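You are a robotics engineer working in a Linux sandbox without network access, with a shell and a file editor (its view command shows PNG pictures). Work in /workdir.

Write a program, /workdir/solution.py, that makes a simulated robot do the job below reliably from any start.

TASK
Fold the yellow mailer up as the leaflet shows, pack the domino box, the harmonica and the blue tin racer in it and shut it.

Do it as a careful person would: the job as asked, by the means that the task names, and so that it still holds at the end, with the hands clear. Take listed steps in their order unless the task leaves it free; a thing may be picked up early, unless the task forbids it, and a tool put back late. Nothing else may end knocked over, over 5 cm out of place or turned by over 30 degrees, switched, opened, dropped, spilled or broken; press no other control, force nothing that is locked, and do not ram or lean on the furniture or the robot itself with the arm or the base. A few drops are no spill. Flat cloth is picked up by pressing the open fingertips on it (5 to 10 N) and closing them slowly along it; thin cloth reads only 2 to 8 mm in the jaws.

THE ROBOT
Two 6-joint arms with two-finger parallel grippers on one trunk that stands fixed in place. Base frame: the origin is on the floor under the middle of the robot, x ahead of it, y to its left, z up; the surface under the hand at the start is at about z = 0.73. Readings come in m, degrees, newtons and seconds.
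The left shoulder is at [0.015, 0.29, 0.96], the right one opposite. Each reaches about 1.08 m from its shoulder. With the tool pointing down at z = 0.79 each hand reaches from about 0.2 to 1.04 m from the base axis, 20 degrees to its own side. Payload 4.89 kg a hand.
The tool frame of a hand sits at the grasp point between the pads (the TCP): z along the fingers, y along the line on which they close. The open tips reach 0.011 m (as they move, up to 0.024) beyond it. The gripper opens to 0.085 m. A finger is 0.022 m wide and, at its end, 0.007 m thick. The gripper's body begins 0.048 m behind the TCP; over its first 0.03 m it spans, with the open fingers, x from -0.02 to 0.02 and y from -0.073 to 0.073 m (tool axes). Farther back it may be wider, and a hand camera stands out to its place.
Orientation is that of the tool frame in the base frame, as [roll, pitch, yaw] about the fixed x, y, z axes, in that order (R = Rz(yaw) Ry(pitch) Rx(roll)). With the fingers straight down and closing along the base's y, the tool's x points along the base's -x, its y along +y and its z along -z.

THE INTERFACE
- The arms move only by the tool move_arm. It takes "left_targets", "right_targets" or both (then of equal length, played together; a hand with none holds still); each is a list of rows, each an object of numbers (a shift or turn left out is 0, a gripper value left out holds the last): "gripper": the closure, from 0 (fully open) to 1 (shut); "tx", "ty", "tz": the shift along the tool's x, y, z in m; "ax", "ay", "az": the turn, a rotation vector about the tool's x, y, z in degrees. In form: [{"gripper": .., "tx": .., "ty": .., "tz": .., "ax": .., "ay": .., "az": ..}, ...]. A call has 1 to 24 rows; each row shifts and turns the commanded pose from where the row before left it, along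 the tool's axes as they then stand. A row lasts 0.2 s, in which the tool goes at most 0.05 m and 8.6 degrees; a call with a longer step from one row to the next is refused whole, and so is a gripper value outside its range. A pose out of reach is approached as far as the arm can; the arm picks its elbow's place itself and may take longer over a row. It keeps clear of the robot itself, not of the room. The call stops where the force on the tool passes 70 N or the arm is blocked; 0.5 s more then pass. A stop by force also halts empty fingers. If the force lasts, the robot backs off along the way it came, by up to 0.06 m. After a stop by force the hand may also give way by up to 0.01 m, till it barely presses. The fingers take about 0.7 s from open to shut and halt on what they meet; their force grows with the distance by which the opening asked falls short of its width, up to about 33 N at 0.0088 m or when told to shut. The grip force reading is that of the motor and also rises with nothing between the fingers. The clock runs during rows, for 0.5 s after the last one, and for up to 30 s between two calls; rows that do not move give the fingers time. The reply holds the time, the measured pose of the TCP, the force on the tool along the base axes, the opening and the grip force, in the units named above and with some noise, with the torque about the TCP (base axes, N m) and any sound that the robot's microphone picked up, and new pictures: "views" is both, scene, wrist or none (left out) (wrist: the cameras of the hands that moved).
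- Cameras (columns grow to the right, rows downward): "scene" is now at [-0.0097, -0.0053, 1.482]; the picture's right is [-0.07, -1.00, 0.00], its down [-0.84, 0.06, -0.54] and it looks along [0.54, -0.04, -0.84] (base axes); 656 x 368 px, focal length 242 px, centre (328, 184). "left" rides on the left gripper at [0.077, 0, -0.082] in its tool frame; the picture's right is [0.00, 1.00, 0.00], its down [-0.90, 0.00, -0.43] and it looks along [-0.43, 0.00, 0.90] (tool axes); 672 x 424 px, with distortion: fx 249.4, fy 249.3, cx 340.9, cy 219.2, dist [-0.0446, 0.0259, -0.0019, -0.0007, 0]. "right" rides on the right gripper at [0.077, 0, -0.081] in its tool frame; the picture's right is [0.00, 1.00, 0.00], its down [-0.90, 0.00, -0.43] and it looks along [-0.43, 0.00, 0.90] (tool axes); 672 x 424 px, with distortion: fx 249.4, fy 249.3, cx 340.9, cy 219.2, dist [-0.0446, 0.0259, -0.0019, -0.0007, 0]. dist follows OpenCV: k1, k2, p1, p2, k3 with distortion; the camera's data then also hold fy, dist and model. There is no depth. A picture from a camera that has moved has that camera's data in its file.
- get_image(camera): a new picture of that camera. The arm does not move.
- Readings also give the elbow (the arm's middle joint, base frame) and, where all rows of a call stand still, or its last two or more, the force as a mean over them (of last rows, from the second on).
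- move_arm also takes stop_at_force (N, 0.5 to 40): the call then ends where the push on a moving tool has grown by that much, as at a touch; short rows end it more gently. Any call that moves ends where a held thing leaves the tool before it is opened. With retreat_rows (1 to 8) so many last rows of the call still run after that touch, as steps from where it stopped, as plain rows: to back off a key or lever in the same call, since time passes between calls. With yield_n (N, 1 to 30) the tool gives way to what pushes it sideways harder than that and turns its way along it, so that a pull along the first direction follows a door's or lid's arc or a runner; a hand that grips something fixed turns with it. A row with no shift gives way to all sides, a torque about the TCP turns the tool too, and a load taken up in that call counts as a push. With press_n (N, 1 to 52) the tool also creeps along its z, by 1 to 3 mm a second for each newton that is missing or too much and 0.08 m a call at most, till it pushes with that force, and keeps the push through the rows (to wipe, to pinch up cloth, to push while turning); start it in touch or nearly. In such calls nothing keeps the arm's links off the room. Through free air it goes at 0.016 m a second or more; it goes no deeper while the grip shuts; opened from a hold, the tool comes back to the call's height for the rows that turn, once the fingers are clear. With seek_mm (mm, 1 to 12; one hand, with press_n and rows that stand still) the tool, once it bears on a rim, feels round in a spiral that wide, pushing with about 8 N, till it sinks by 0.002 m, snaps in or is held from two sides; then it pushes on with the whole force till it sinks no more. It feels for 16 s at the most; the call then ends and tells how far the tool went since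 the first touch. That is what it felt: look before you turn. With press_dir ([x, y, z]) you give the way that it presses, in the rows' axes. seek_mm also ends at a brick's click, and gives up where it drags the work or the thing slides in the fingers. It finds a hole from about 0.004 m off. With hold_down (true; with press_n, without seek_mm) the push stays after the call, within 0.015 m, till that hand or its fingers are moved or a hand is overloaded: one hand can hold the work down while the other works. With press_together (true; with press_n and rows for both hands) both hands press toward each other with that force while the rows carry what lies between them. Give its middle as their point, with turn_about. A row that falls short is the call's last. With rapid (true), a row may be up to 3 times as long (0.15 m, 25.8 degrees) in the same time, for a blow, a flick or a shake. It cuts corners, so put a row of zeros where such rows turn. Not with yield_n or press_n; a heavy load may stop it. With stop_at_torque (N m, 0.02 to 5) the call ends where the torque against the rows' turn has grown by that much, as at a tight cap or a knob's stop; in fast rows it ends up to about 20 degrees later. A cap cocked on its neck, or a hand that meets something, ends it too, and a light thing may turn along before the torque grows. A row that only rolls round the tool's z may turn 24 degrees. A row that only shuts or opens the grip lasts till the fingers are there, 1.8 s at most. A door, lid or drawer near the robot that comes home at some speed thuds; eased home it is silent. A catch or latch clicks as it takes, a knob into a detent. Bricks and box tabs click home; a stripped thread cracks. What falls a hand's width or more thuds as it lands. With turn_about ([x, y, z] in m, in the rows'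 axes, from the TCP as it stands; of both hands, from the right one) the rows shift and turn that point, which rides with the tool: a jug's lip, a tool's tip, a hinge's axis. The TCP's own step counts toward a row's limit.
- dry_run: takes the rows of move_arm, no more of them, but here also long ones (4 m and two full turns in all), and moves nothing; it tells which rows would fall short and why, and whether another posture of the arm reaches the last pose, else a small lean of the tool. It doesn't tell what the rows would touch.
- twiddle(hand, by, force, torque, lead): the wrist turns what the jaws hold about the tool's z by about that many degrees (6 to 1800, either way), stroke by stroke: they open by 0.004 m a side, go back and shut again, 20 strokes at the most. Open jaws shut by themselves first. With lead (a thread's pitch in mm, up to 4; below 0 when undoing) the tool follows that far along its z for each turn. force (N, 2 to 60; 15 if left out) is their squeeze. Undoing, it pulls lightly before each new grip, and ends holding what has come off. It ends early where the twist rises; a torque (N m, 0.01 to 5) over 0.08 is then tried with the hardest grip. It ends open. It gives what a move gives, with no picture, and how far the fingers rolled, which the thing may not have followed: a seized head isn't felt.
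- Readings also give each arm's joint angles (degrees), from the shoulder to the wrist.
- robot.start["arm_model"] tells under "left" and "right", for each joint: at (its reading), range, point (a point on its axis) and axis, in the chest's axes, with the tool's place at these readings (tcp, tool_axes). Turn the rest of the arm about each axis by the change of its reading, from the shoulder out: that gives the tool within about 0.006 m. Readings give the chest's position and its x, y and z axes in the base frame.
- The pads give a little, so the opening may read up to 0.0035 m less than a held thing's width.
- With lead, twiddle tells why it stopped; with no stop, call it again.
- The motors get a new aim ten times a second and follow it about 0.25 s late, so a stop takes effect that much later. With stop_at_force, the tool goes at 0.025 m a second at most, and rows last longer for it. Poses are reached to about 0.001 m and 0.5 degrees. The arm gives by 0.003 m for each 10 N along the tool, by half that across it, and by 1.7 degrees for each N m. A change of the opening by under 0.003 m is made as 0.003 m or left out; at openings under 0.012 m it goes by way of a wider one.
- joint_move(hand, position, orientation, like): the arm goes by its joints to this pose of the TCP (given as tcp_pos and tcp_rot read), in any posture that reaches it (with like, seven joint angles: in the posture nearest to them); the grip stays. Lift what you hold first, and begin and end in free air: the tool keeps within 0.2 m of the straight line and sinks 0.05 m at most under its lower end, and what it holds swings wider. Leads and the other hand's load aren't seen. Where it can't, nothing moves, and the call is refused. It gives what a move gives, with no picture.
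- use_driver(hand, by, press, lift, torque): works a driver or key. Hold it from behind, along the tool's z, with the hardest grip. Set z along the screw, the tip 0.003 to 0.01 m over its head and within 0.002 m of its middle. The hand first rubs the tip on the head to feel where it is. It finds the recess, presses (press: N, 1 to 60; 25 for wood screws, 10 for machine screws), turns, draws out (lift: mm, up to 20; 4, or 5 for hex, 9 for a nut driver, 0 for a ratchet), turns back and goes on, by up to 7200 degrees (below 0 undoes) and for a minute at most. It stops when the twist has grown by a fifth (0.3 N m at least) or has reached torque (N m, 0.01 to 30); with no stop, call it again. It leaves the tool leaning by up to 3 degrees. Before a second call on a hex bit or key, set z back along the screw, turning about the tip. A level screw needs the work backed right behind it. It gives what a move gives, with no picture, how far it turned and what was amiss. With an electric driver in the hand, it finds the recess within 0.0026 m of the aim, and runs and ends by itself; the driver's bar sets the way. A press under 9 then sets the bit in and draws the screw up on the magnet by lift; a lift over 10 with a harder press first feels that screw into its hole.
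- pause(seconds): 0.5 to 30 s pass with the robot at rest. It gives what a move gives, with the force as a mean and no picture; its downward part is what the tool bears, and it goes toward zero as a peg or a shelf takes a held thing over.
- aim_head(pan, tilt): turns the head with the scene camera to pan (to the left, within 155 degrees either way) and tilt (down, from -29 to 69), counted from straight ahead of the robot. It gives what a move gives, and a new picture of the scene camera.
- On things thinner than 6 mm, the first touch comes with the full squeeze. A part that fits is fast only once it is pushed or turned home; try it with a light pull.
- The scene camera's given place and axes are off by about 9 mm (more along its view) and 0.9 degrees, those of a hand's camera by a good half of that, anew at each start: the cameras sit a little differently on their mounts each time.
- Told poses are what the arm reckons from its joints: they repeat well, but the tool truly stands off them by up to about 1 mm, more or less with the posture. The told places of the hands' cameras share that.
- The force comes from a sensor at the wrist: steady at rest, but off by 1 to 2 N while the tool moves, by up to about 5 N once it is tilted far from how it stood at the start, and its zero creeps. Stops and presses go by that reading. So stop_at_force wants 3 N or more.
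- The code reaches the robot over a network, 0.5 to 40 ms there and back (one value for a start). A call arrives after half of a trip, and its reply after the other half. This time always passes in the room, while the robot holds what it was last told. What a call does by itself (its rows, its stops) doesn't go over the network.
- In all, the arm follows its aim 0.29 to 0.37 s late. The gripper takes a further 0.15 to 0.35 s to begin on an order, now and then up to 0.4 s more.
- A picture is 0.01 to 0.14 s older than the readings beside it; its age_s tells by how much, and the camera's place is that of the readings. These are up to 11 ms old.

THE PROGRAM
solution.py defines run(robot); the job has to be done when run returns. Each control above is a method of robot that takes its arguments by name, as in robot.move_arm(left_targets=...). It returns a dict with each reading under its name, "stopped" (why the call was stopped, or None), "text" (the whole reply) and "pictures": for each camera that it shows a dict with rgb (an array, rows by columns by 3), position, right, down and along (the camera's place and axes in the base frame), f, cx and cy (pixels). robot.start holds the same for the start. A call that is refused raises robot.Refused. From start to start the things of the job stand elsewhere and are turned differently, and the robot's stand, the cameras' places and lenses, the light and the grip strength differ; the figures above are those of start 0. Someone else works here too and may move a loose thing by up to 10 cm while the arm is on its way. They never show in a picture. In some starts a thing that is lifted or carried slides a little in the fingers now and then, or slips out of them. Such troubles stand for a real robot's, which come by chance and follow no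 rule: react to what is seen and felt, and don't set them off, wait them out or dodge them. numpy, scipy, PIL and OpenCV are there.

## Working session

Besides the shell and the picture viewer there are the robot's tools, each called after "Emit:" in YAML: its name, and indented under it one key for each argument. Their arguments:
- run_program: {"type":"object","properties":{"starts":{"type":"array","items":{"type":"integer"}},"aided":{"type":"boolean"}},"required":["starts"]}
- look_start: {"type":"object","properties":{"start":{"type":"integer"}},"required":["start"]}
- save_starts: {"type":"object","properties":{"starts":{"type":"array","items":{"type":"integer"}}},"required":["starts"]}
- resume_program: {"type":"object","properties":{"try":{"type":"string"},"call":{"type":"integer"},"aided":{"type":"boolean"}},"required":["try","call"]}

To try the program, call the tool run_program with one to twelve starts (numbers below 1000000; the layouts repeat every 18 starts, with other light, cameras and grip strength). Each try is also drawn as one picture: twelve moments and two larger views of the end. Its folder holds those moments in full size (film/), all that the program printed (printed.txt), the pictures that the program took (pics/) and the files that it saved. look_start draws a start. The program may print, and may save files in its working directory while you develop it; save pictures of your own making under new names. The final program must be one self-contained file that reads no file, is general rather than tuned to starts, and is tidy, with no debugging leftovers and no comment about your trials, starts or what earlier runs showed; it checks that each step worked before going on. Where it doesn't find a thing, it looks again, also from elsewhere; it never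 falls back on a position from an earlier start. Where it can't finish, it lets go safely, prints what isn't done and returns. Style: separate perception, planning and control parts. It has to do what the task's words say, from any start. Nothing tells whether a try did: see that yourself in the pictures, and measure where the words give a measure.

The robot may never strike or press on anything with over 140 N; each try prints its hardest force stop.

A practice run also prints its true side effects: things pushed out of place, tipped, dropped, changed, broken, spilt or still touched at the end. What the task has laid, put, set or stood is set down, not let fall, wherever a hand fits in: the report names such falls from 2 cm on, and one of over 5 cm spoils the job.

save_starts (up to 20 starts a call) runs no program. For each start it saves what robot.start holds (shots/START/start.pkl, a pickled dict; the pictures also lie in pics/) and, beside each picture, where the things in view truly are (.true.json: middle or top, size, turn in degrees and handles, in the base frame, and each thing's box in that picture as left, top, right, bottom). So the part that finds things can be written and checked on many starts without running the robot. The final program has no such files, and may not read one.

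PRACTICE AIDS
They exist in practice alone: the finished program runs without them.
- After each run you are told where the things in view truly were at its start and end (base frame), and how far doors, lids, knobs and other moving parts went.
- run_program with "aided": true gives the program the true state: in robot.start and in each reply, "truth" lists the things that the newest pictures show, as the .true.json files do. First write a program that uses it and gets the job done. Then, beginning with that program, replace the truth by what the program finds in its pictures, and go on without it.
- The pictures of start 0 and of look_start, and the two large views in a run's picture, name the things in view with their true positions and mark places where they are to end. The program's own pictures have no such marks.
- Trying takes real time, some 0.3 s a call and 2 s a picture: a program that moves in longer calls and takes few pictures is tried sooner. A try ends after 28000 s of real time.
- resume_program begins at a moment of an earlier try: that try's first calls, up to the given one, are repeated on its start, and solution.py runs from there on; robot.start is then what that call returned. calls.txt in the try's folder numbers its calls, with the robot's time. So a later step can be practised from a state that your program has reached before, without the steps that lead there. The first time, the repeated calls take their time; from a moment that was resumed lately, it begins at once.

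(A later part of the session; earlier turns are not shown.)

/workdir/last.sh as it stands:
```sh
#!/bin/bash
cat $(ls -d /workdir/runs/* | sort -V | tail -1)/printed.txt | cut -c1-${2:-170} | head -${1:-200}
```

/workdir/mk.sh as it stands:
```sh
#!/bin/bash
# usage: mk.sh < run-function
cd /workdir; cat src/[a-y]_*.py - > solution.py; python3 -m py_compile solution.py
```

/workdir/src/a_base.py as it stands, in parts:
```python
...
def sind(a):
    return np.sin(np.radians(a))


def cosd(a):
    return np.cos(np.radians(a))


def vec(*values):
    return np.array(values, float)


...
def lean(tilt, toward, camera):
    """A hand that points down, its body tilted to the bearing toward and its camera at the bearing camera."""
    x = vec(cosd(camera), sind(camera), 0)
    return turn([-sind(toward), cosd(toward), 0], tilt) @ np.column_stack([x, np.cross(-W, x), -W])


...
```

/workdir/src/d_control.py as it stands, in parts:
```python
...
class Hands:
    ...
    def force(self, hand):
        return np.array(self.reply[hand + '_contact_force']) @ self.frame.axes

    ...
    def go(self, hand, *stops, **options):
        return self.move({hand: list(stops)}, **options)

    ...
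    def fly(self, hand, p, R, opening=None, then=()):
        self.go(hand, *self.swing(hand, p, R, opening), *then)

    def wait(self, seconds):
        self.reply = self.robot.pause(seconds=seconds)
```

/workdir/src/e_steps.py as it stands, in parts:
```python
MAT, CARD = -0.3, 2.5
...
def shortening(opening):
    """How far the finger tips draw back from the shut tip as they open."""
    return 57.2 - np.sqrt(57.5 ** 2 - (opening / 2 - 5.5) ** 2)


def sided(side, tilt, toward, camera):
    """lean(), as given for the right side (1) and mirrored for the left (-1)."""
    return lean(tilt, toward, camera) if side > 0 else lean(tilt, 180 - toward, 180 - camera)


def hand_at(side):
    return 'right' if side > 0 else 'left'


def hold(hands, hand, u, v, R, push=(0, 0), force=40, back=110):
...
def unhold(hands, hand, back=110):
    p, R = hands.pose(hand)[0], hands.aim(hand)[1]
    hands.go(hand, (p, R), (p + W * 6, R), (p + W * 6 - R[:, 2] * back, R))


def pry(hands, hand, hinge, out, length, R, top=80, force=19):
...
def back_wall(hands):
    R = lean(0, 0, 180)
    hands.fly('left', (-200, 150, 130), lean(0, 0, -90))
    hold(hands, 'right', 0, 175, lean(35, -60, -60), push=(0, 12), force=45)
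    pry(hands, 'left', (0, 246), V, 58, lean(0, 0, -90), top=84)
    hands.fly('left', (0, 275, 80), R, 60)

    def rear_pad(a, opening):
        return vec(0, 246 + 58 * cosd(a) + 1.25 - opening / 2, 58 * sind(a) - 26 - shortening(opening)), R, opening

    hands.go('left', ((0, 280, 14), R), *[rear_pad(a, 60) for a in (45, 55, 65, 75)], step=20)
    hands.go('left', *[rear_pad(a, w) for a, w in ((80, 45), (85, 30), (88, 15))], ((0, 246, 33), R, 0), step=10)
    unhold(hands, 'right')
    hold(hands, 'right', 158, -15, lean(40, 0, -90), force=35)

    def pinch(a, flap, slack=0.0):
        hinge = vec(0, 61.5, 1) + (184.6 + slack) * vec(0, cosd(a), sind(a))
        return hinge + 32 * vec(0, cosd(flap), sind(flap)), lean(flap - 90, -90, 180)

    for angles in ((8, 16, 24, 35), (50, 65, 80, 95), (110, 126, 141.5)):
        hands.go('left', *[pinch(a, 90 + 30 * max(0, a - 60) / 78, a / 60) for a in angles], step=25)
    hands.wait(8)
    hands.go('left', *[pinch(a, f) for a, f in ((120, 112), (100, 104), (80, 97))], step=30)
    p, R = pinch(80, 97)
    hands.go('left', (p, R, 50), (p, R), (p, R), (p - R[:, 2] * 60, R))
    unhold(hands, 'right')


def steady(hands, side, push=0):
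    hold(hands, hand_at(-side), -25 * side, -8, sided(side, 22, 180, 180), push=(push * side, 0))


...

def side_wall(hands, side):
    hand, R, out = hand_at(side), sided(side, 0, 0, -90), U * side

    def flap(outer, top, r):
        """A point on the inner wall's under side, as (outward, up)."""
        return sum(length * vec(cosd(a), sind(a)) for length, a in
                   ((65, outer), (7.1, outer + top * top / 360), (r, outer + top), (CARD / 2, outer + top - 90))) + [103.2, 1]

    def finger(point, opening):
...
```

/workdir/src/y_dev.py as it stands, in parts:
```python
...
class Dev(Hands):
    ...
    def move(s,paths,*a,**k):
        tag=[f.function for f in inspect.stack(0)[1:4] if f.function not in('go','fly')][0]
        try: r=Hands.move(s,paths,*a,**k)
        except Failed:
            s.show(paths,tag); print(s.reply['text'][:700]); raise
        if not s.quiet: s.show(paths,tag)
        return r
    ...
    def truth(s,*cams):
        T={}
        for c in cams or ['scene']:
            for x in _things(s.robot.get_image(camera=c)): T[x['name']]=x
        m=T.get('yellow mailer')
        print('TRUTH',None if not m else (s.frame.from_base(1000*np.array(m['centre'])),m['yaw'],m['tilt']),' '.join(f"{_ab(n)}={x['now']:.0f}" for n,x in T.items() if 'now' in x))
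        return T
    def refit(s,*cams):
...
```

Emit:
resume_program:
  try: "runs/013_start14"
  call: 83
  aided: true

```text
start 14: the program ran to its end; ended at 225 s after 25 calls; force stops 0; side effects: none; picture: runs/015_start14/film.png
truly, at the start (base frame, m): yellow mailer middle [0.44, 0.213, 0.731], turned -91.0 degrees; domino box middle [0.547, -0.209, 0.748], turned -55.0 degrees; yellow mailer inside top [0.444, 0.213, 0.733], turned -91.0 degrees; harmonica middle [0.692, -0.12, 0.748], turned -54.0 degrees; blue tin racer middle [0.624, -0.162, 0.748], turned -64.0 degrees; posting board middle [0.607, -0.173, 0.734], turned -58.0 degrees; yellow mailer right inner wall middle [0.438, 0.005, 0.731], turned to 0.0 degrees (shut 90.0, open 0.0); yellow mailer left lid wing middle [0.628, 0.327, 0.731], turned to 0.0 degrees (shut 90.0, open 0.0); yellow mailer lid middle [0.626, 0.211, 0.731], turned to -0.0 degrees (shut 90.0, open 0.0); yellow mailer tuck flap middle [0.715, 0.21, 0.731], turned to -0.0 degrees (shut 90.0, open 0.0); yellow mailer left back ear middle [0.534, 0.339, 0.731], turned to 0.0 degrees (shut 90.0, open 0.0); yellow mailer back wall middle [0.534, 0.212, 0.731], turned to -0.0 degrees (shut 90.0, open 0.0); yellow mailer right wall top middle [0.438, 0.041, 0.731], turned to 0.0 degrees (shut 90.0, open 0.0); mailer leaflet middle [0.902, 0.213, 0.863], turned -85.0 degrees; yellow mailer right back ear middle [0.531, 0.084, 0.731], turned to 0.0 degrees (shut 90.0, open 0.0); yellow mailer right lid wing middle [0.626, 0.094, 0.731], turned to 0.0 degrees (shut 90.0, open 0.0)
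truly, at the end (base frame, m): yellow mailer middle [0.439, 0.216, 0.731], turned -90.0 degrees; domino box middle [0.547, -0.209, 0.748], turned -55.0 degrees; yellow mailer inside top [0.443, 0.216, 0.733], turned -90.0 degrees; blue tin racer middle [0.624, -0.162, 0.748], turned -64.0 degrees; yellow mailer right front ear middle [0.397, 0.117, 0.768], turned to 90.4 degrees (shut 90.0, open 0.0); yellow mailer left lid wing middle [0.54, 0.332, 0.851], turned to 0.4 degrees (shut 90.0, open 0.0); yellow mailer right back ear middle [0.484, 0.115, 0.77], turned to 88.0 degrees (shut 90.0, open 0.0); yellow mailer right lid wing middle [0.539, 0.1, 0.851], turned to 0.4 degrees (shut 90.0, open 0.0); yellow mailer left front ear middle [0.398, 0.317, 0.768], turned to 89.0 degrees (shut 90.0, open 0.0); yellow mailer left back ear middle [0.485, 0.316, 0.77], turned to 89.3 degrees (shut 90.0, open 0.0); yellow mailer lid middle [0.539, 0.216, 0.85], turned to 0.8 degrees (shut 90.0, open 0.0); yellow mailer front wall middle [0.37, 0.217, 0.763], turned to 77.2 degrees (shut 90.0, open 0.0); yellow mailer right outer wall middle [0.438, 0.08, 0.732], turned to 0.0 degrees (shut 90.0, open 0.0); yellow mailer back wall middle [0.511, 0.216, 0.762], turned to 71.5 degrees (shut 90.0, open 0.0); yellow mailer left outer wall middle [0.44, 0.352, 0.732], turned to 0.3 degrees (shut 90.0, open 0.0); yellow mailer left inner wall middle [0.44, 0.412, 0.756], turned to 49.8 degrees (shut 90.0, open 0.0)
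truly, parts that move: yellow mailer right inner wall turns from 90 (shut) to 0 (open) degrees: 0 at the start, 0 to 0 on the way, -0 at the end; yellow mailer left lid wing turns from 90 (shut) to 0 (open) degrees: 0 at the start, 0 to 0.4 on the way, 0.4 at the end; yellow mailer lid turns from 90 (shut) to 0 (open) degrees: -0 at the start, -0 to 1 on the way, 0.8 at the end; yellow mailer tuck flap turns from 90 (shut) to 0 (open) degrees: -0 at the start, -0 to -0 on the way, -0 at the end; yellow mailer left back ear turns from 90 (shut) to 0 (open) degrees: 0 at the start, 0 to 89.4 on the way, 89.3 at the end; yellow mailer back wall turns from 90 (shut) to 0 (open) degrees: -0 at the start, -0 to 71.6 on the way, 71.5 at the end; yellow mailer right wall top turns from 90 (shut) to 0 (open) degrees: 0 at the start, 0 to 0.8 on the way, 0.8 at the end; yellow mailer right back ear turns from 90 (shut) to 0 (open) degrees: 0 at the start, 0 to 88 on the way, 88 at the end
TRUTH (array([-215.,  438.,    1.]), -90.0, 0) liw=0 lwt=0 low=0 lfe=89 lbe=89 llw=0 rlw=0 rfe=90 riw=-0 rwt=1 rbe=88 row=0
pry       195.6 l [-255.8    0.1    3.8] e [0.5 0.1 0.8] F [-0. -0.  0.] w0   fw=77 bw=72 lfe=89 lbe=89 low=0 lwt=0 liw=0
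pry       197.6 l [-250.4   -0.1   -0.1] e [-4.9 -0.1  0.9] F [-17.  -3.   0.] w0   fw=77 bw=72 lfe=89 lbe=89 low=0 lwt=0 liw=0
pry       198.4 l [-250.5    0.    -0.1] e [-4.1  0.   0.9] F [-14.  -3.   0.] w0   fw=77 bw=72 lfe=89 lbe=89 low=0 lwt=0 liw=0
pry       202.0 l [-184.8    0.    62.7] e [0.1 0.  0. ] F [-1. -0.  0.] w0   fw=77 bw=72 lfe=89 lbe=89 low=4 lwt=11 liw=79
pry       203.0 l [-187.1   -0.4   74.6] e [-0.3 -0.4 -0.1] F [-1. -0. -1.] w0   fw=77 bw=72 lfe=89 lbe=89 low=12 lwt=9 liw=70
side_wall 206.2 l [-250.     0.2   10.7] e [0.  0.2 0.7] F [-0. -0. -0.] w0   fw=77 bw=72 lfe=89 lbe=89 low=0 lwt=-0 liw=38
side_wall 209.0 l [-174.7   -0.1   35.7] e [ 0.  -0.1 -0.2] F [-1. -2.  1.] w0   fw=77 bw=72 lfe=89 lbe=89 low=3 lwt=10 liw=98
side_wall 210.4 l [-165.1   -0.3   58.1] e [ 0.4 -0.3 -0. ] F [-1. -0. -0.] w0   fw=77 bw=72 lfe=89 lbe=89 low=13 lwt=9 liw=93
side_wall 211.8 l [-146.4   -0.2   81.7] e [ 0.5 -0.2 -0.5] F [ 0. -0. -0.] w0   fw=77 bw=72 lfe=89 lbe=89 low=0 lwt=-0 liw=50
side_wall 214.1 l [-87.7   0.1  96. ] e [ 0.5  0.1 -0.6] F [ 1. -0. -0.] w0   fw=77 bw=72 lfe=89 lbe=89 low=0 liw=50
side_wall 215.7 l [-91.3  -0.4  77.3] e [ 0.9 -0.4 -0.3] F [-0. -0.  0.] w56   fw=77 bw=72 lfe=89 lbe=89 low=0 lwt=-0 liw=50
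side_wall 217.5 l [-88.1  -0.4  45.1] e [ 0.  -0.4  0.1] F [ 0. -1. -0.] w50   fw=77 bw=72 lfe=89 lbe=89 low=0 lwt=-0 liw=50
side_wall 219.3 l [-96.   -0.   30.2] e [ 0.5 -0.  -0. ] F [ 0. -0.  0.] w16   fw=77 bw=72 lfe=89 lbe=89 low=0 lwt=-0 liw=50
side_wall 220.5 l [-99.7  -0.3  29.5] e [ 0.1 -0.3 -0.8] F [ 1. -2. -0.] w3   fw=77 bw=72 lfe=92 lbe=89 low=0 lwt=-0 liw=50
side_wall 222.9 l [-99.2  -0.3 129.5] e [ 0.6 -0.3 -0.8] F [ 0.  0. -1.] w40   fw=77 bw=72 lfe=89 lbe=89 low=0 liw=50
unhold    224.5 r [ 63.4  -7.3 114.6] e [0.  0.1 0.1] F [-0. -1.  0.] w0   fw=77 bw=72 lfe=89 lbe=89 low=0 liw=50
TRUTH (array([-1.3,  0.7,  1. ]), -90.0, 0) rfe=90 llw=0 rbe=88 rlw=0 lfe=89 lbe=89 l=1 fw=77 row=0 bw=72 low=0 liw=50
```

```bash
cd /workdir; python3 - <<'E'
s=open('src/e_steps.py').read()
a=s.index("def side_wall(")
s=s[:a]+'''def scoop(hands, hand, hinge, out, length, R):
    """Stands a flap that slopes up on end and pinches it."""
    hinge = vec(*hinge, 0)

    def stop(a, opening):
        return (hinge + out * (length * cosd(a) + CARD / 2 - opening / 2)
                + W * (length * sind(a) - 26 - shortening(opening)), R, opening)

    p = hinge + out * (length - 24)
    hands.fly(hand, p + W * (length + 22), R, 60, then=[(p + W * 10, R)])
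    hands.go(hand, *[stop(a, 60) for a in (42, 54, 65, 75)], step=20)
    hands.go(hand, stop(80, 45), stop(85, 30), stop(88, 15), (hinge + W * (length - 25), R, 0), step=10)


def raise_side(hands, side):
    hand, R, out = hand_at(side), sided(side, 0, 0, -90), U * side
    pry(hands, hand, (172.5 * side, 0), out, 66.8, sided(side, 0, 0, 0), top=88, force=14)
    scoop(hands, hand, (175.3 * side, 0), out, 64, R)

    def stop(a):
        return out * (103.2 + 72 * cosd(a + a / 90)) + W * (39 + 72 * sind(a + a / 90)), R

    hands.go(hand, *map(stop, np.linspace(10, 88, 8)), step=14)
    hands.wait(4)
    p = stop(88)[0]
    hands.go(hand, (p + out * 20, R, 60), (p + out * 25, R), (p + out * 25, R), (p + out * 50 + W * 50, R))


def roll_side(hands, side):
    hand, out = hand_at(side), U * side

    def jaws(outward, up, tilt, opening):
        """The pose that has the tip of the outer pad at the given place."""
        R = sided(side, tilt, 0, -90)
        across = out * cosd(tilt) - W * sind(tilt)
        return out * outward + W * up - across * opening / 2 + R[:, 2] * shortening(opening), R, opening

    p, R, _ = jaws(225, 42, 45, 55)
    hands.fly(hand, p + W * 90, R, 55, then=[(p, R)])
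    hands.go(hand, jaws(160, 42, 45, 55), step=20)
    hands.go(hand, jaws(130, 42, 45, 55), step=10)
    hands.go(hand, jaws(105, 42, 45, 55), step=8, views='both')
    hands.go(hand, jaws(105, 42, 30, 53), angle=4)
    hands.go(hand, jaws(105, 40, 15, 46), angle=4)
    hands.go(hand, jaws(105, 36, 6, 37), jaws(105, 33, 0, 28), angle=3, step=3)
    hands.go(hand, jaws(105, 31, 0, 20), jaws(105, 30, 0, 14), step=2)
    p, R, _ = jaws(104.5, 30, 0, 9.5)
    hands.go(hand, (p, R, 0), (p, R), (p, R), views='both')
    hands.go(hand, (p, R, 40), (p, R), (p, R))
    hands.go(hand, (p + W * 100, R))
'''
a=s.index("    hands.fly('left', (0, 275, 80), R, 60)"); b=s.index("    unhold(hands, 'right')\n    hold(hands, 'right', 158")
s=s[:a]+"    scoop(hands, 'left', (0, 246), V, 58, R)\n"+s[b:]
open('src/e_steps.py','w').write(s)
E
./mk.sh <<'E'
def run(robot):
    h=Dev(robot); h.refit(); h.watch=['fw','bw','lfe','lbe','low','lwt','liw']
    h.quiet=True; steady(h,-1,10); h.quiet=False
    raise_side(h,-1); h.truth('scene','left')
    roll_side(h,-1)
    unhold(h,'right')
    h.refit('scene','left','right')
E
```

```text
(no output)
```

Emit:
resume_program:
  try: "runs/013_start14"
  call: 83
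  aided: true

```text
start 14: the program crashed; ended at 230 s after 25 calls; force stops 1, the hardest at 74 N; side effects: toy box is still touched; toy box left side is still touched; toy box left inner is still touched; picture: runs/016_start14/film.png
truly, at the start (base frame, m): yellow mailer middle [0.44, 0.213, 0.731], turned -91.0 degrees; domino box middle [0.547, -0.209, 0.748], turned -55.0 degrees; yellow mailer inside top [0.444, 0.213, 0.733], turned -91.0 degrees; harmonica middle [0.692, -0.12, 0.748], turned -54.0 degrees; blue tin racer middle [0.624, -0.162, 0.748], turned -64.0 degrees; posting board middle [0.607, -0.173, 0.734], turned -58.0 degrees; yellow mailer right inner wall middle [0.438, 0.005, 0.731], turned to 0.0 degrees (shut 90.0, open 0.0); yellow mailer left lid wing middle [0.628, 0.327, 0.731], turned to 0.0 degrees (shut 90.0, open 0.0); yellow mailer lid middle [0.626, 0.211, 0.731], turned to -0.0 degrees (shut 90.0, open 0.0); yellow mailer tuck flap middle [0.715, 0.21, 0.731], turned to -0.0 degrees (shut 90.0, open 0.0); yellow mailer left back ear middle [0.534, 0.339, 0.731], turned to 0.0 degrees (shut 90.0, open 0.0); yellow mailer back wall middle [0.534, 0.212, 0.731], turned to -0.0 degrees (shut 90.0, open 0.0); yellow mailer right wall top middle [0.438, 0.041, 0.731], turned to 0.0 degrees (shut 90.0, open 0.0); mailer leaflet middle [0.902, 0.213, 0.863], turned -85.0 degrees; yellow mailer right back ear middle [0.531, 0.084, 0.731], turned to 0.0 degrees (shut 90.0, open 0.0); yellow mailer right lid wing middle [0.626, 0.094, 0.731], turned to 0.0 degrees (shut 90.0, open 0.0)
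truly, at the end (base frame, m): yellow mailer middle [0.44, 0.217, 0.731], turned -91.0 degrees; yellow mailer inside top [0.444, 0.217, 0.733], turned -91.0 degrees; blue tin racer middle [0.624, -0.162, 0.748], turned -64.0 degrees; yellow mailer left wall top middle [0.441, 0.313, 0.8], turned to 2.2 degrees (shut 90.0, open 0.0); yellow mailer left inner wall middle [0.441, 0.283, 0.792], turned to 100.7 degrees (shut 90.0, open 0.0); yellow mailer left outer wall middle [0.441, 0.317, 0.764], turned to 96.1 degrees (shut 90.0, open 0.0); yellow mailer left front ear middle [0.395, 0.305, 0.768], turned to 118.1 degrees (shut 90.0, open 0.0); yellow mailer left back ear middle [0.488, 0.308, 0.77], turned to 107.9 degrees (shut 90.0, open 0.0); yellow mailer front wall middle [0.371, 0.218, 0.763], turned to 75.6 degrees (shut 90.0, open 0.0); yellow mailer right front ear middle [0.397, 0.118, 0.769], turned to 90.3 degrees (shut 90.0, open 0.0); yellow mailer back wall middle [0.513, 0.217, 0.762], turned to 70.3 degrees (shut 90.0, open 0.0); yellow mailer right back ear middle [0.485, 0.116, 0.77], turned to 87.8 degrees (shut 90.0, open 0.0); yellow mailer right outer wall middle [0.439, 0.081, 0.732], turned to 0.5 degrees (shut 90.0, open 0.0); yellow mailer left lid wing middle [0.544, 0.333, 0.85], turned to 0.4 degrees (shut 90.0, open 0.0); yellow mailer lid middle [0.543, 0.216, 0.849], turned to 0.6 degrees (shut 90.0, open 0.0); yellow mailer right wall top middle [0.438, 0.046, 0.732], turned to 0.5 degrees (shut 90.0, open 0.0)
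truly, parts that move: yellow mailer right inner wall turns from 90 (shut) to 0 (open) degrees: 0 at the start, 0 to 0 on the way, -0 at the end; yellow mailer left lid wing turns from 90 (shut) to 0 (open) degrees: 0 at the start, 0 to 0.4 on the way, 0.4 at the end; yellow mailer lid turns from 90 (shut) to 0 (open) degrees: -0 at the start, -0 to 1 on the way, 0.6 at the end; yellow mailer tuck flap turns from 90 (shut) to 0 (open) degrees: -0 at the start, -0 to -0 on the way, -0 at the end; yellow mailer left back ear turns from 90 (shut) to 0 (open) degrees: 0 at the start, 0 to 112.2 on the way, 107.9 at the end; yellow mailer back wall turns from 90 (shut) to 0 (open) degrees: -0 at the start, -0 to 71.6 on the way, 70.3 at the end; yellow mailer right wall top turns from 90 (shut) to 0 (open) degrees: 0 at the start, 0 to 0.8 on the way, 0.5 at the end; yellow mailer right back ear turns from 90 (shut) to 0 (open) degrees: 0 at the start, 0 to 88 on the way, 87.8 at the end
.   58.8] e [-0.5  0.   0.3] F [-2.  1.  2.] w55   fw=76 bw=71 lfe=120 lbe=108 low=96 lwt=11 liw=62
roll_side 225.2 l [-80.2   0.2  52.5] e [0.  0.2 0.4] F [-2. -0.  2.] w52   fw=76 bw=71 lfe=110 lbe=104 low=94 lwt=12 liw=80
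roll_side 227.2 l [-81.6   0.1  50.2] e [0.6 0.1 6.6] F [ 1. -2. 20.] w48   fw=76 bw=71 lfe=124 lbe=112 low=97 lwt=12 liw=91
roll_side 229.0 l [-81.7   0.5  56. ] e [ 9.3  0.5 23.3] F [ 18. -14.  65.] w40   fw=76 bw=71 lfe=120 lbe=110 low=97 lwt=6 liw=98
roll_side 229.9 l [-84.1   1.9  60.1] e [0. 0. 0.] F [-6. -3. 14.] w34 stopped in row 3 (left hand): the force on the tool passed i  fw=76 bw=70 lfe=118 lbe=108 low=96 lwt=2 liw=101
clock: 229.9
left_tcp_pos: [0.4404, 0.3006, 0.814]
left_tcp_rot: [-175.5, 0.4, 179.5]
left_contact_force: [-3.4, 5.8, 13.9]
left_torque: [0.01, -0.01, 0.1]
left_gripper_width: 0.0339
left_gripper_force: 11.8
left_joint angles: [-5.2, 7.0, 0.0, 139.5, 146.4, 85.4, -5.7]
left_elbow: [0.112, 0.418, 1.382]
right_tcp_pos: [0.4315, 0.1861, 0.7592]
right_tcp_rot: [-179.0, 22.6, -89.8]
right_contact_force: [-5.3, -1.0, 8.8]
right_torque: [-0.08, -0.11, -0.11]
right_gripper_width: 0.0
right_gripper_force: 32.2
right_joint angles: [42.1, 43.0, 0.0, 100.9, 160.2, 74.1, -45.5]
right_elbow: [0.2702, -0.22, 1.271]
left joints allow a turn about the tool's z of: [170.0, -180.0]
chest position: [0.0, -0.000
Traceback (most recent call last):
  File "solution.py", line 428, in run
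    roll_side(h,-1)
    ~~~~~~~~~^^^^^^
  File "solution.py", line 380, in roll_side
    hands.go(hand, jaws(105, 31, 0, 20), jaws(105, 30, 0, 14), step=2)
    ~~~~~~~~^^^^^^^^^^^^^^^^^^^^^^^^^^^^^^^^^^^^^^^^^^^^^^^^^^^^^^^^^^
  File "solution.py", line 194, in go
    return self.move({hand: list(stops)}, **options)
           ~~~~~~~~~^^^^^^^^^^^^^^^^^^^^^^^^^^^^^^^^
  File "solution.py", line 401, in move
    try: r=Hands.move(s,paths,*a,**k)
           ~~~~~~~~~~^^^^^^^^^^^^^^^^
  File "solution.py", line 186, in move
    raise Failed(f"the {short[0]} hand did not get through: {self.reply['stopped'] or 'it fell short'}")
<run_path>.Failed: the left hand did not get through: stopped in row 3 (left hand): the force on the tool passed its limit at 74 N (the readings are from after the stop); the commanded pose is now the measured one
```

```bash
cd /workdir; ./last.sh 20 140 | tail -15; ls runs/016_start14/pics; cat > tmp/mont.py <<'E'
import sys,cv2,numpy as np
ims=[cv2.imread(f) for f in sys.argv[2:]]; n=int(sys.argv[1]); H=max(i.shape[0] for i in ims); Wd=max(i.shape[1] for i in ims)
ims=[cv2.copyMakeBorder(i,0,H-i.shape[0],0,Wd-i.shape[1],0) for i in ims]
while len(ims)%n: ims.append(ims[0]*0)
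cv2.imwrite('/workdir/tmp/a.png',np.vstack([np.hstack(ims[k:k+n]) for k in range(0,len(ims),n)]))
E
python3 tmp/mont.py 2 $(ls runs/016_start14/pics/*left.png | tail -2)
```

```text
pry       201.3 l [-187.6   -0.6   74.4] e [ 0.3 -0.3 -0.1] F [-1.  0. -1.] w0   fw=77 bw=71 lfe=89 lbe=89 low=12 lwt=9 liw=70
scoop     204.6 l [-214.5   -0.2    9.6] e [ 0.8 -0.2 -0.4] F [-1.  0.  1.] w60   fw=77 bw=71 lfe=89 lbe=89 low=0 lwt=-1 liw=38
scoop     206.2 l [-163.2   -0.2   30.7] e [-0.1 -0.2  0.1] F [-1.  0. -0.] w60   fw=77 bw=71 lfe=89 lbe=89 low=1 lwt=7 liw=68
scoop     207.6 l [-176.4    0.2   39.3] e [-1.1  0.2  0.3] F [-4. -0.  0.] w3   fw=77 bw=71 lfe=89 lbe=89 low=5 lwt=10 liw=76
raise_sid 211.2 l [-104.7   -0.5  109.5] e [-0.2 -0.5 -1.5] F [ -2.   1. -14.] w3   fw=77 bw=71 lfe=90 lbe=90 low=90 lwt=-2 liw=2
wait      215.7 l [-104.5   -0.3  109.6] e [-0.1 -0.3 -1.4] F [ -2.   1. -13.] w3   fw=77 bw=71 lfe=90 lbe=90 low=90 lwt=-2 liw=1
wait      215.7 r [20.3 -7.   8.6] e [-0.5  2.6 19.3] F [ 7. -3. 41.] w0   fw=77 bw=71 lfe=90 lbe=90 low=90 lwt=-2 liw=1
raise_sid 217.3 l [-154.6   -0.2  160.8] e [-0.1 -0.2 -0.2] F [-0. -0.  0.] w61   fw=77 bw=71 lfe=89 lbe=89 lwt=1 liw=22
TRUTH (array([-3.3,  0.7,  1. ]), -90.0, 0) fw=77 rfe=90 bw=71 rbe=88 liw=22 row=0 llw=0 lwt=1 lfe=89 rwt=1 lbe=89 l=1
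roll_side 219.7 l [-202.    -0.3   58.3] e [ 0.6 -0.3 -0.3] F [1. 0. 0.] w55   fw=77 bw=71 lfe=89 lbe=89 low=48 lwt=1 liw=22
roll_side 221.2 l [-137.3   -0.3   58.7] e [ 0.4 -0.3  0.1] F [-0.  1.  0.] w55   fw=77 bw=71 lfe=89 lbe=89 low=80 lwt=2 liw=25
roll_side 222.3 l [-108.3    0.    58.8] e [-0.6  0.   0.2] F [-2.  1.  2.] w55   fw=77 bw=71 lfe=112 lbe=104 low=95 lwt=8 liw=40
roll_side 223.8 l [-83.2   0.   58.8] e [-0.5  0.   0.3] F [-2.  1.  2.] w55   fw=76 bw=71 lfe=120 lbe=108 low=96 lwt=11 liw=62
roll_side 225.2 l [-80.2   0.2  52.5] e [0.  0.2 0.4] F [-2. -0.  2.] w52   fw=76 bw=71 lfe=110 lbe=104 low=94 lwt=12 liw=80
roll_side 227.2 l [-81.6   0.1  50.2] e [0.6 0.1 6.6] F [ 1. -2. 20.] w48   fw=76 bw=71 lfe=124 lbe=112 low=97 lwt=12 liw=91
109_scene.json
109_scene.png
110_scene.json
110_scene.png
128_scene.json
128_scene.png
129_left.json
129_left.png
133_left.json
133_left.png
133_scene.json
133_scene.png
```

View /workdir/tmp/a.png

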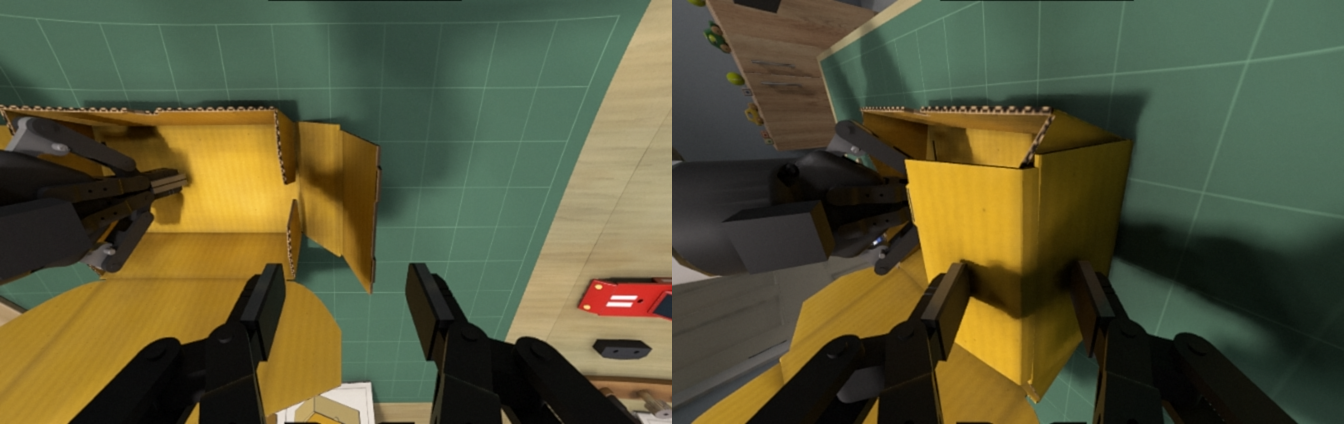

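```bash
cd /workdir; python3 - <<'E'
s=open('src/e_steps.py').read()
a=s.index("    def stop(a):\n        return out * (103.2")
s=s[:a]+'''    def stop(a):
        return out * (103.2 + 72 * cosd(a)) + W * (32 + 72 * sind(a)), R

    hands.go(hand, *map(stop, np.linspace(15, 88, 7)), step=16)
    p = stop(88)[0]
    hands.go(hand, (p + out * 20, R, 62), (p + out * 25, R), (p + out * 25, R), (p + out * 50 + W * 50, R))


def roll_side(hands, side):
    hand, R, out = hand_at(side), sided(side, 0, 0, -90), U * side

    def jaws(outward, up, opening=62):
        """The pose that has the tip of the inner pad at the given place."""
        return out * (outward + opening / 2) + W * (up - shortening(opening)), R, opening

    def over(outer, inner):
        return jaws(111 + 72 * cosd(outer) + 50 * cosd(inner) + 1.25 * sind(inner), 1 + 72 * sind(outer) + 50 * sind(inner))

    p = jaws(212, 80)[0]
    hands.fly(hand, p + W * 65, R, 62, then=[(p, R)])
    hands.go(hand, over(45, 67), over(60, 84), over(74, 103), step=14)
    hands.go(hand, over(82, 122), over(84, 140), step=10)
    hands.go(hand, over(84, 160), jaws(66, 74, 58), step=8)
    hands.go(hand, jaws(66, 60, 52), step=4)
    hands.go(hand, jaws(69, 48, 44), step=3)
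    hands.go(hand, jaws(76, 38, 33), step=3, views='wrist')
    hands.go(hand, jaws(85, 31, 21), step=3)
    p = jaws(95, 30, 9.5)[0]
    hands.go(hand, (p, R, 0), (p, R), (p, R), views='both')
    hands.go(hand, (p, R, 40), (p, R), (p, R))
    hands.go(hand, (p + W * 100, R))
'''
open('src/e_steps.py','w').write(s)
s=open('src/y_dev.py').read()
s=s.replace("print(s.reply['text'][:700]); raise","raise")
s+='''
def guard(f):
    def run(robot):
        h=Dev(robot)
        try: f(h)
        except Failed as e: print('FAILED',e); h.truth('scene','left','right')
    return run
'''
open('src/y_dev.py','w').write(s)
E
./mk.sh <<'E'
@guard
def run(h):
    h.refit(); h.watch=['fw','bw','lfe','lbe','low','lwt','liw']
    h.quiet=True; steady(h,-1,7)
    raise_side(h,-1); h.refit('scene','left'); h.quiet=False
    roll_side(h,-1)
    unhold(h,'right')
    h.refit('scene','left','right')
E
```

```text
(no output)
```

Emit:
resume_program:
  try: "runs/013_start14"
  call: 83
  aided: true

```text
start 14: the program ran to its end; ended at 230 s after 30 calls; force stops 0; side effects: toy box is still touched; toy box left inner is still touched; picture: runs/017_start14/film.png
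truly, at the start (base frame, m): yellow mailer middle [0.44, 0.213, 0.731], turned -91.0 degrees; domino box middle [0.547, -0.209, 0.748], turned -55.0 degrees; yellow mailer inside top [0.444, 0.213, 0.733], turned -91.0 degrees; harmonica middle [0.692, -0.12, 0.748], turned -54.0 degrees; blue tin racer middle [0.624, -0.162, 0.748], turned -64.0 degrees; posting board middle [0.607, -0.173, 0.734], turned -58.0 degrees; yellow mailer right inner wall middle [0.438, 0.005, 0.731], turned to 0.0 degrees (shut 90.0, open 0.0); yellow mailer left lid wing middle [0.628, 0.327, 0.731], turned to 0.0 degrees (shut 90.0, open 0.0); yellow mailer lid middle [0.626, 0.211, 0.731], turned to -0.0 degrees (shut 90.0, open 0.0); yellow mailer tuck flap middle [0.715, 0.21, 0.731], turned to -0.0 degrees (shut 90.0, open 0.0); yellow mailer left back ear middle [0.534, 0.339, 0.731], turned to 0.0 degrees (shut 90.0, open 0.0); yellow mailer back wall middle [0.534, 0.212, 0.731], turned to -0.0 degrees (shut 90.0, open 0.0); yellow mailer right wall top middle [0.438, 0.041, 0.731], turned to 0.0 degrees (shut 90.0, open 0.0); mailer leaflet middle [0.902, 0.213, 0.863], turned -85.0 degrees; yellow mailer right back ear middle [0.531, 0.084, 0.731], turned to 0.0 degrees (shut 90.0, open 0.0); yellow mailer right lid wing middle [0.626, 0.094, 0.731], turned to 0.0 degrees (shut 90.0, open 0.0)
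truly, at the end (base frame, m): yellow mailer middle [0.44, 0.22, 0.731], turned -90.0 degrees; yellow mailer inside top [0.444, 0.22, 0.733], turned -90.0 degrees; yellow mailer left wall top middle [0.44, 0.322, 0.8], turned to 17.2 degrees (shut 90.0, open 0.0); yellow mailer left inner wall middle [0.44, 0.297, 0.782], turned to 113.9 degrees (shut 90.0, open 0.0); yellow mailer left outer wall middle [0.44, 0.323, 0.764], turned to 89.6 degrees (shut 90.0, open 0.0); yellow mailer left front ear middle [0.399, 0.32, 0.768], turned to 89.5 degrees (shut 90.0, open 0.0); yellow mailer front wall middle [0.371, 0.22, 0.763], turned to 77.4 degrees (shut 90.0, open 0.0); yellow mailer right front ear middle [0.398, 0.12, 0.768], turned to 90.4 degrees (shut 90.0, open 0.0); yellow mailer right back ear middle [0.482, 0.119, 0.769], turned to 87.9 degrees (shut 90.0, open 0.0); yellow mailer back wall middle [0.51, 0.219, 0.763], turned to 75.1 degrees (shut 90.0, open 0.0); yellow mailer right outer wall middle [0.439, 0.084, 0.732], turned to 0.3 degrees (shut 90.0, open 0.0); yellow mailer left lid wing middle [0.533, 0.336, 0.853], turned to 0.4 degrees (shut 90.0, open 0.0); yellow mailer lid middle [0.533, 0.219, 0.852], turned to 0.7 degrees (shut 90.0, open 0.0); yellow mailer right lid wing middle [0.532, 0.103, 0.853], turned to 0.4 degrees (shut 90.0, open 0.0); yellow mailer right inner wall middle [0.439, 0.013, 0.732], turned to -0.0 degrees (shut 90.0, open 0.0); yellow mailer tuck flap middle [0.552, 0.219, 0.939], turned to 5.6 degrees (shut 90.0, open 0.0)
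truly, parts that move: yellow mailer right inner wall turns from 90 (shut) to 0 (open) degrees: 0 at the start, 0 to 0 on the way, -0 at the end; yellow mailer left lid wing turns from 90 (shut) to 0 (open) degrees: 0 at the start, 0 to 0.4 on the way, 0.4 at the end; yellow mailer lid turns from 90 (shut) to 0 (open) degrees: -0 at the start, -0 to 1 on the way, 0.7 at the end; yellow mailer tuck flap turns from 90 (shut) to 0 (open) degrees: -0 at the start, -0 to 5.6 on the way, 5.6 at the end; yellow mailer left back ear turns from 90 (shut) to 0 (open) degrees: 0 at the start, 0 to 95.4 on the way, 89.4 at the end; yellow mailer back wall turns from 90 (shut) to 0 (open) degrees: -0 at the start, -0 to 75.1 on the way, 75.1 at the end; yellow mailer right wall top turns from 90 (shut) to 0 (open) degrees: 0 at the start, 0 to 0.8 on the way, 0.7 at the end; yellow mailer right back ear turns from 90 (shut) to 0 (open) degrees: 0 at the start, 0 to 88 on the way, 87.9 at the end
TRUTH (array([-215.,  438.,    1.]), -90.0, 0) liw=0 lwt=0 low=0 lfe=89 lbe=89 llw=0 rlw=0 rfe=90 riw=-0 rwt=1 rbe=88 row=0
TRUTH (array([-2.3,  0.7,  1. ]), -90.0, 0) fw=77 rfe=90 rbe=88 bw=72 liw=27 row=0 llw=0 lwt=1 lfe=89 rwt=1 lbe=89 l=1
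roll_side 213.8 l [-242.5    0.1   75.3] e [0.5 0.1 1. ] F [ 1. -0.  0.] w62   fw=77 bw=72 lfe=89 lbe=89 low=41 lwt=1 liw=27
roll_side 216.2 l [-150.9   -0.1  113.7] e [ 0.9 -0.1  0.4] F [-0. -0. -0.] w62   fw=77 bw=72 lfe=89 lbe=89 low=71 lwt=3 liw=36
roll_side 217.8 l [-111.4   -0.3   99.6] e [ 0.6 -0.3  0.5] F [-1.  0.  1.] w62   fw=77 bw=72 lfe=89 lbe=89 low=81 lwt=6 liw=54
roll_side 219.6 l [-94.5  -0.2  70.1] e [ 0.5 -0.2  0.8] F [-0.  0.  1.] w58   fw=77 bw=72 lfe=89 lbe=89 low=85 lwt=11 liw=83
roll_side 221.0 l [-90.9   0.2  59.1] e [1.1 0.2 2.6] F [ 2. -1.  7.] w53   fw=77 bw=72 lfe=89 lbe=93 low=86 lwt=9 liw=98
roll_side 222.4 l [-86.1   0.1  56.5] e [ 4.9  0.1 10.6] F [11. -7. 29.] w46   fw=77 bw=72 lfe=89 lbe=95 low=89 lwt=4 liw=105
roll_side 223.7 l [-86.3   0.3  55. ] e [ 6.2  0.3 17.8] F [ 13. -10.  48.] w42   fw=77 bw=73 lfe=89 lbe=90 low=88 lwt=-1 liw=114
roll_side 225.5 l [-86.6   0.4  45. ] e [ 8.9  0.4 13.9] F [23. -5. 40.] w37   fw=77 bw=74 lfe=90 lbe=90 low=90 lwt=3 liw=123
roll_side 227.3 l [-90.6   0.6  39.7] e [9.1 0.6 9.4] F [26. -2. 28.] w35   fw=77 bw=74 lfe=90 lbe=89 low=90 lwt=22 liw=115
roll_side 230.0 l [-90.4   0.3  41. ] e [0. 0. 0.] F [2. 0. 1.] w40   fw=77 bw=75 lfe=90 lbe=89 low=90 lwt=17 liw=114
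FAILED the left hand did not get through: it fell short
TRUTH (array([-3.2,  0.7,  1. ]), -90.0, 0) lwt=17 liw=114 low=90 lfe=90 lbe=89 fw=77 rfe=90 rbe=88 bw=75 row=0 llw=0 rwt=1 l=1 rlw=0 riw=-0 tf=6
```

```bash
cd /workdir; sed -n 17,22p runs/013_start14/calls.txt; ./mk.sh <<'E'
@guard
def run(h):
    h.refit(); h.watch=['fw','lfe','rfe','low']
    h.quiet=True; hold(h, 'left', 30, 45, lean(35, 115, 115),force=25); h.quiet=False
    R=lean(0,0,-90)
    def at(a, r=57):
        return vec(30, -61.5 - r * cosd(a) - 1.25 * sind(a) - 11, 1.25 + r * sind(a)-1.25*cosd(a)), R
    h.fly('right',(30,-110,80),R,0,then=[((30,-110,55),R)])
    h.go('right',*map(at,np.linspace(80,138,7)),step=14)
    for a in (144,150,155,160,165,170):
        h.go('right',at(a),step=3)
        if np.linalg.norm(h.force('right'))>45: break
    h.wait(8)
    h.go('right', *map(at, (150,135,122, 105, 87, 70)), ((30, -110, 50), R), ((60, -110, 130), R), step=25)
    h.truth('scene','right')
E
```

```text
17 25.4 s move_arm
18 28.6 s move_arm
19 37.1 s pause
20 39.5 s move_arm
21 41.1 s move_arm
22 41.1 s get_image
```

Emit:
resume_program:
  try: "runs/013_start14"
  call: 22
  aided: true

```text
start 14: the program ran to its end; ended at 67 s after 16 calls; force stops 0; side effects: toy box is still touched; picture: runs/018_start14/film.png
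truly, at the start (base frame, m): yellow mailer middle [0.44, 0.213, 0.731], turned -91.0 degrees; domino box middle [0.547, -0.209, 0.748], turned -55.0 degrees; yellow mailer inside top [0.444, 0.213, 0.733], turned -91.0 degrees; harmonica middle [0.692, -0.12, 0.748], turned -54.0 degrees; blue tin racer middle [0.624, -0.162, 0.748], turned -64.0 degrees; posting board middle [0.607, -0.173, 0.734], turned -58.0 degrees; yellow mailer right inner wall middle [0.438, 0.005, 0.731], turned to 0.0 degrees (shut 90.0, open 0.0); yellow mailer left lid wing middle [0.628, 0.327, 0.731], turned to 0.0 degrees (shut 90.0, open 0.0); yellow mailer lid middle [0.626, 0.211, 0.731], turned to -0.0 degrees (shut 90.0, open 0.0); yellow mailer tuck flap middle [0.715, 0.21, 0.731], turned to -0.0 degrees (shut 90.0, open 0.0); yellow mailer left back ear middle [0.534, 0.339, 0.731], turned to 0.0 degrees (shut 90.0, open 0.0); yellow mailer back wall middle [0.534, 0.212, 0.731], turned to -0.0 degrees (shut 90.0, open 0.0); yellow mailer right wall top middle [0.438, 0.041, 0.731], turned to 0.0 degrees (shut 90.0, open 0.0); mailer leaflet middle [0.902, 0.213, 0.863], turned -85.0 degrees; yellow mailer right back ear middle [0.531, 0.084, 0.731], turned to 0.0 degrees (shut 90.0, open 0.0); yellow mailer right lid wing middle [0.626, 0.094, 0.731], turned to 0.0 degrees (shut 90.0, open 0.0)
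truly, at the end (base frame, m): yellow mailer middle [0.44, 0.213, 0.731], turned -91.0 degrees; domino box middle [0.547, -0.209, 0.748], turned -55.0 degrees; yellow mailer inside top [0.444, 0.213, 0.733], turned -91.0 degrees; harmonica middle [0.692, -0.12, 0.748], turned -54.0 degrees; blue tin racer middle [0.624, -0.162, 0.748], turned -64.0 degrees; yellow mailer back wall middle [0.534, 0.212, 0.732], turned to 0.1 degrees (shut 90.0, open 0.0); yellow mailer right back ear middle [0.532, 0.084, 0.732], turned to 0.1 degrees (shut 90.0, open 0.0); yellow mailer front wall middle [0.382, 0.213, 0.764], turned to 96.5 degrees (shut 90.0, open 0.0); yellow mailer right outer wall middle [0.439, 0.077, 0.732], turned to 0.1 degrees (shut 90.0, open 0.0); yellow mailer lid middle [0.627, 0.211, 0.732], turned to -0.1 degrees (shut 90.0, open 0.0); yellow mailer right front ear middle [0.362, 0.094, 0.765], turned to -44.8 degrees (shut 90.0, open 0.0); yellow mailer left back ear middle [0.534, 0.339, 0.732], turned to 0.0 degrees (shut 90.0, open 0.0); yellow mailer right wall top middle [0.438, 0.041, 0.732], turned to -0.0 degrees (shut 90.0, open 0.0); yellow mailer right lid wing middle [0.626, 0.094, 0.732], turned to -0.0 degrees (shut 90.0, open 0.0); yellow mailer left outer wall middle [0.442, 0.349, 0.732], turned to 0.0 degrees (shut 90.0, open 0.0); yellow mailer right inner wall middle [0.438, 0.006, 0.732], turned to -0.0 degrees (shut 90.0, open 0.0)
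truly, parts that move: yellow mailer right inner wall turns from 90 (shut) to 0 (open) degrees: 0 at the start, 0 to 0 on the way, -0 at the end; yellow mailer left lid wing turns from 90 (shut) to 0 (open) degrees: 0 at the start, 0 to 0 on the way, -0 at the end; yellow mailer lid turns from 90 (shut) to 0 (open) degrees: -0 at the start, -0.1 to -0 on the way, -0.1 at the end; yellow mailer tuck flap turns from 90 (shut) to 0 (open) degrees: -0 at the start, -0 to -0 on the way, -0 at the end; yellow mailer left back ear turns from 90 (shut) to 0 (open) degrees: 0 at the start, 0 to 0 on the way, 0 at the end; yellow mailer back wall turns from 90 (shut) to 0 (open) degrees: -0 at the start, -0 to 0.1 on the way, 0.1 at the end; yellow mailer right wall top turns from 90 (shut) to 0 (open) degrees: 0 at the start, 0 to 0 on the way, -0 at the end; yellow mailer right back ear turns from 90 (shut) to 0 (open) degrees: 0 at the start, 0 to 0.1 on the way, 0.1 at the end
TRUTH (array([-213.,  440.,    2.]), -91.0, 0) bw=0 fw=81 l=-0 rfe=-1 lbe=0 rbe=0 llw=-0 rlw=-0 tf=-0 row=0 low=0 rwt=-0
run       46.2 r [  30.1 -110.3   54.7] e [ 0.1 -0.3 -0.3] F [-0. -1.  0.] w0   fw=81 lfe=-1 rfe=-1 low=0
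run       48.4 r [ 30.  -32.3  41.7] e [ 0.  -1.3  1.4] F [ 1. -5.  4.] w0   fw=136 lfe=-3 rfe=-3 low=0
run       49.4 r [ 29.7 -28.9  38.3] e [-0.3 -1.8  2.5] F [ 1. -6.  6.] w0   fw=141 lfe=-11 rfe=-11 low=0
run       50.4 r [ 29.8 -25.4  34.5] e [-0.2 -1.6  3.7] F [ 2. -8. 10.] w0   fw=146 lfe=-23 rfe=-23 low=0
run       51.4 r [ 29.7 -23.7  31.4] e [-0.3 -2.3  4.9] F [ 2. -9. 12.] w0   fw=149 lfe=-35 rfe=-35 low=0
run       52.4 r [ 29.7 -20.6  25.7] e [-0.3 -1.2  3.8] F [ 1. -6.  9.] w0   fw=156 lfe=-60 rfe=-60 low=0
run       53.5 r [ 29.7 -18.7  21.8] e [-0.3 -1.   4.6] F [ 2. -7. 12.] w0   fw=160 lfe=-74 rfe=-74 low=0
run       54.5 r [ 29.7 -18.3  20.2] e [-0.3 -1.7  7.8] F [  5. -10.  20.] w0   fw=161 lfe=-78 rfe=-78 low=0
wait      63.0 l [30.4 45.5  8.5] e [0.7 2.1 7.7] F [-1.  1. 23.] w0   fw=162 lfe=-79 rfe=-79 low=0
wait      63.0 r [ 29.6 -18.   20.2] e [-0.4 -1.4  7.8] F [  5. -11.  20.] w0   fw=162 lfe=-79 rfe=-79 low=0
run       66.6 r [  59.4 -110.2  130.2] e [-0.6 -0.2  0.2] F [-0. -1. -0.] w0   fw=96 rfe=-45 low=0
TRUTH (array([-0.4,  0.2,  1. ]), -91.0, 0) bw=0 rbe=0 fw=96 row=0 l=-0 rfe=-45 lbe=0 rwt=-0 rlw=-0 low=0 riw=-0 llw=-0
```

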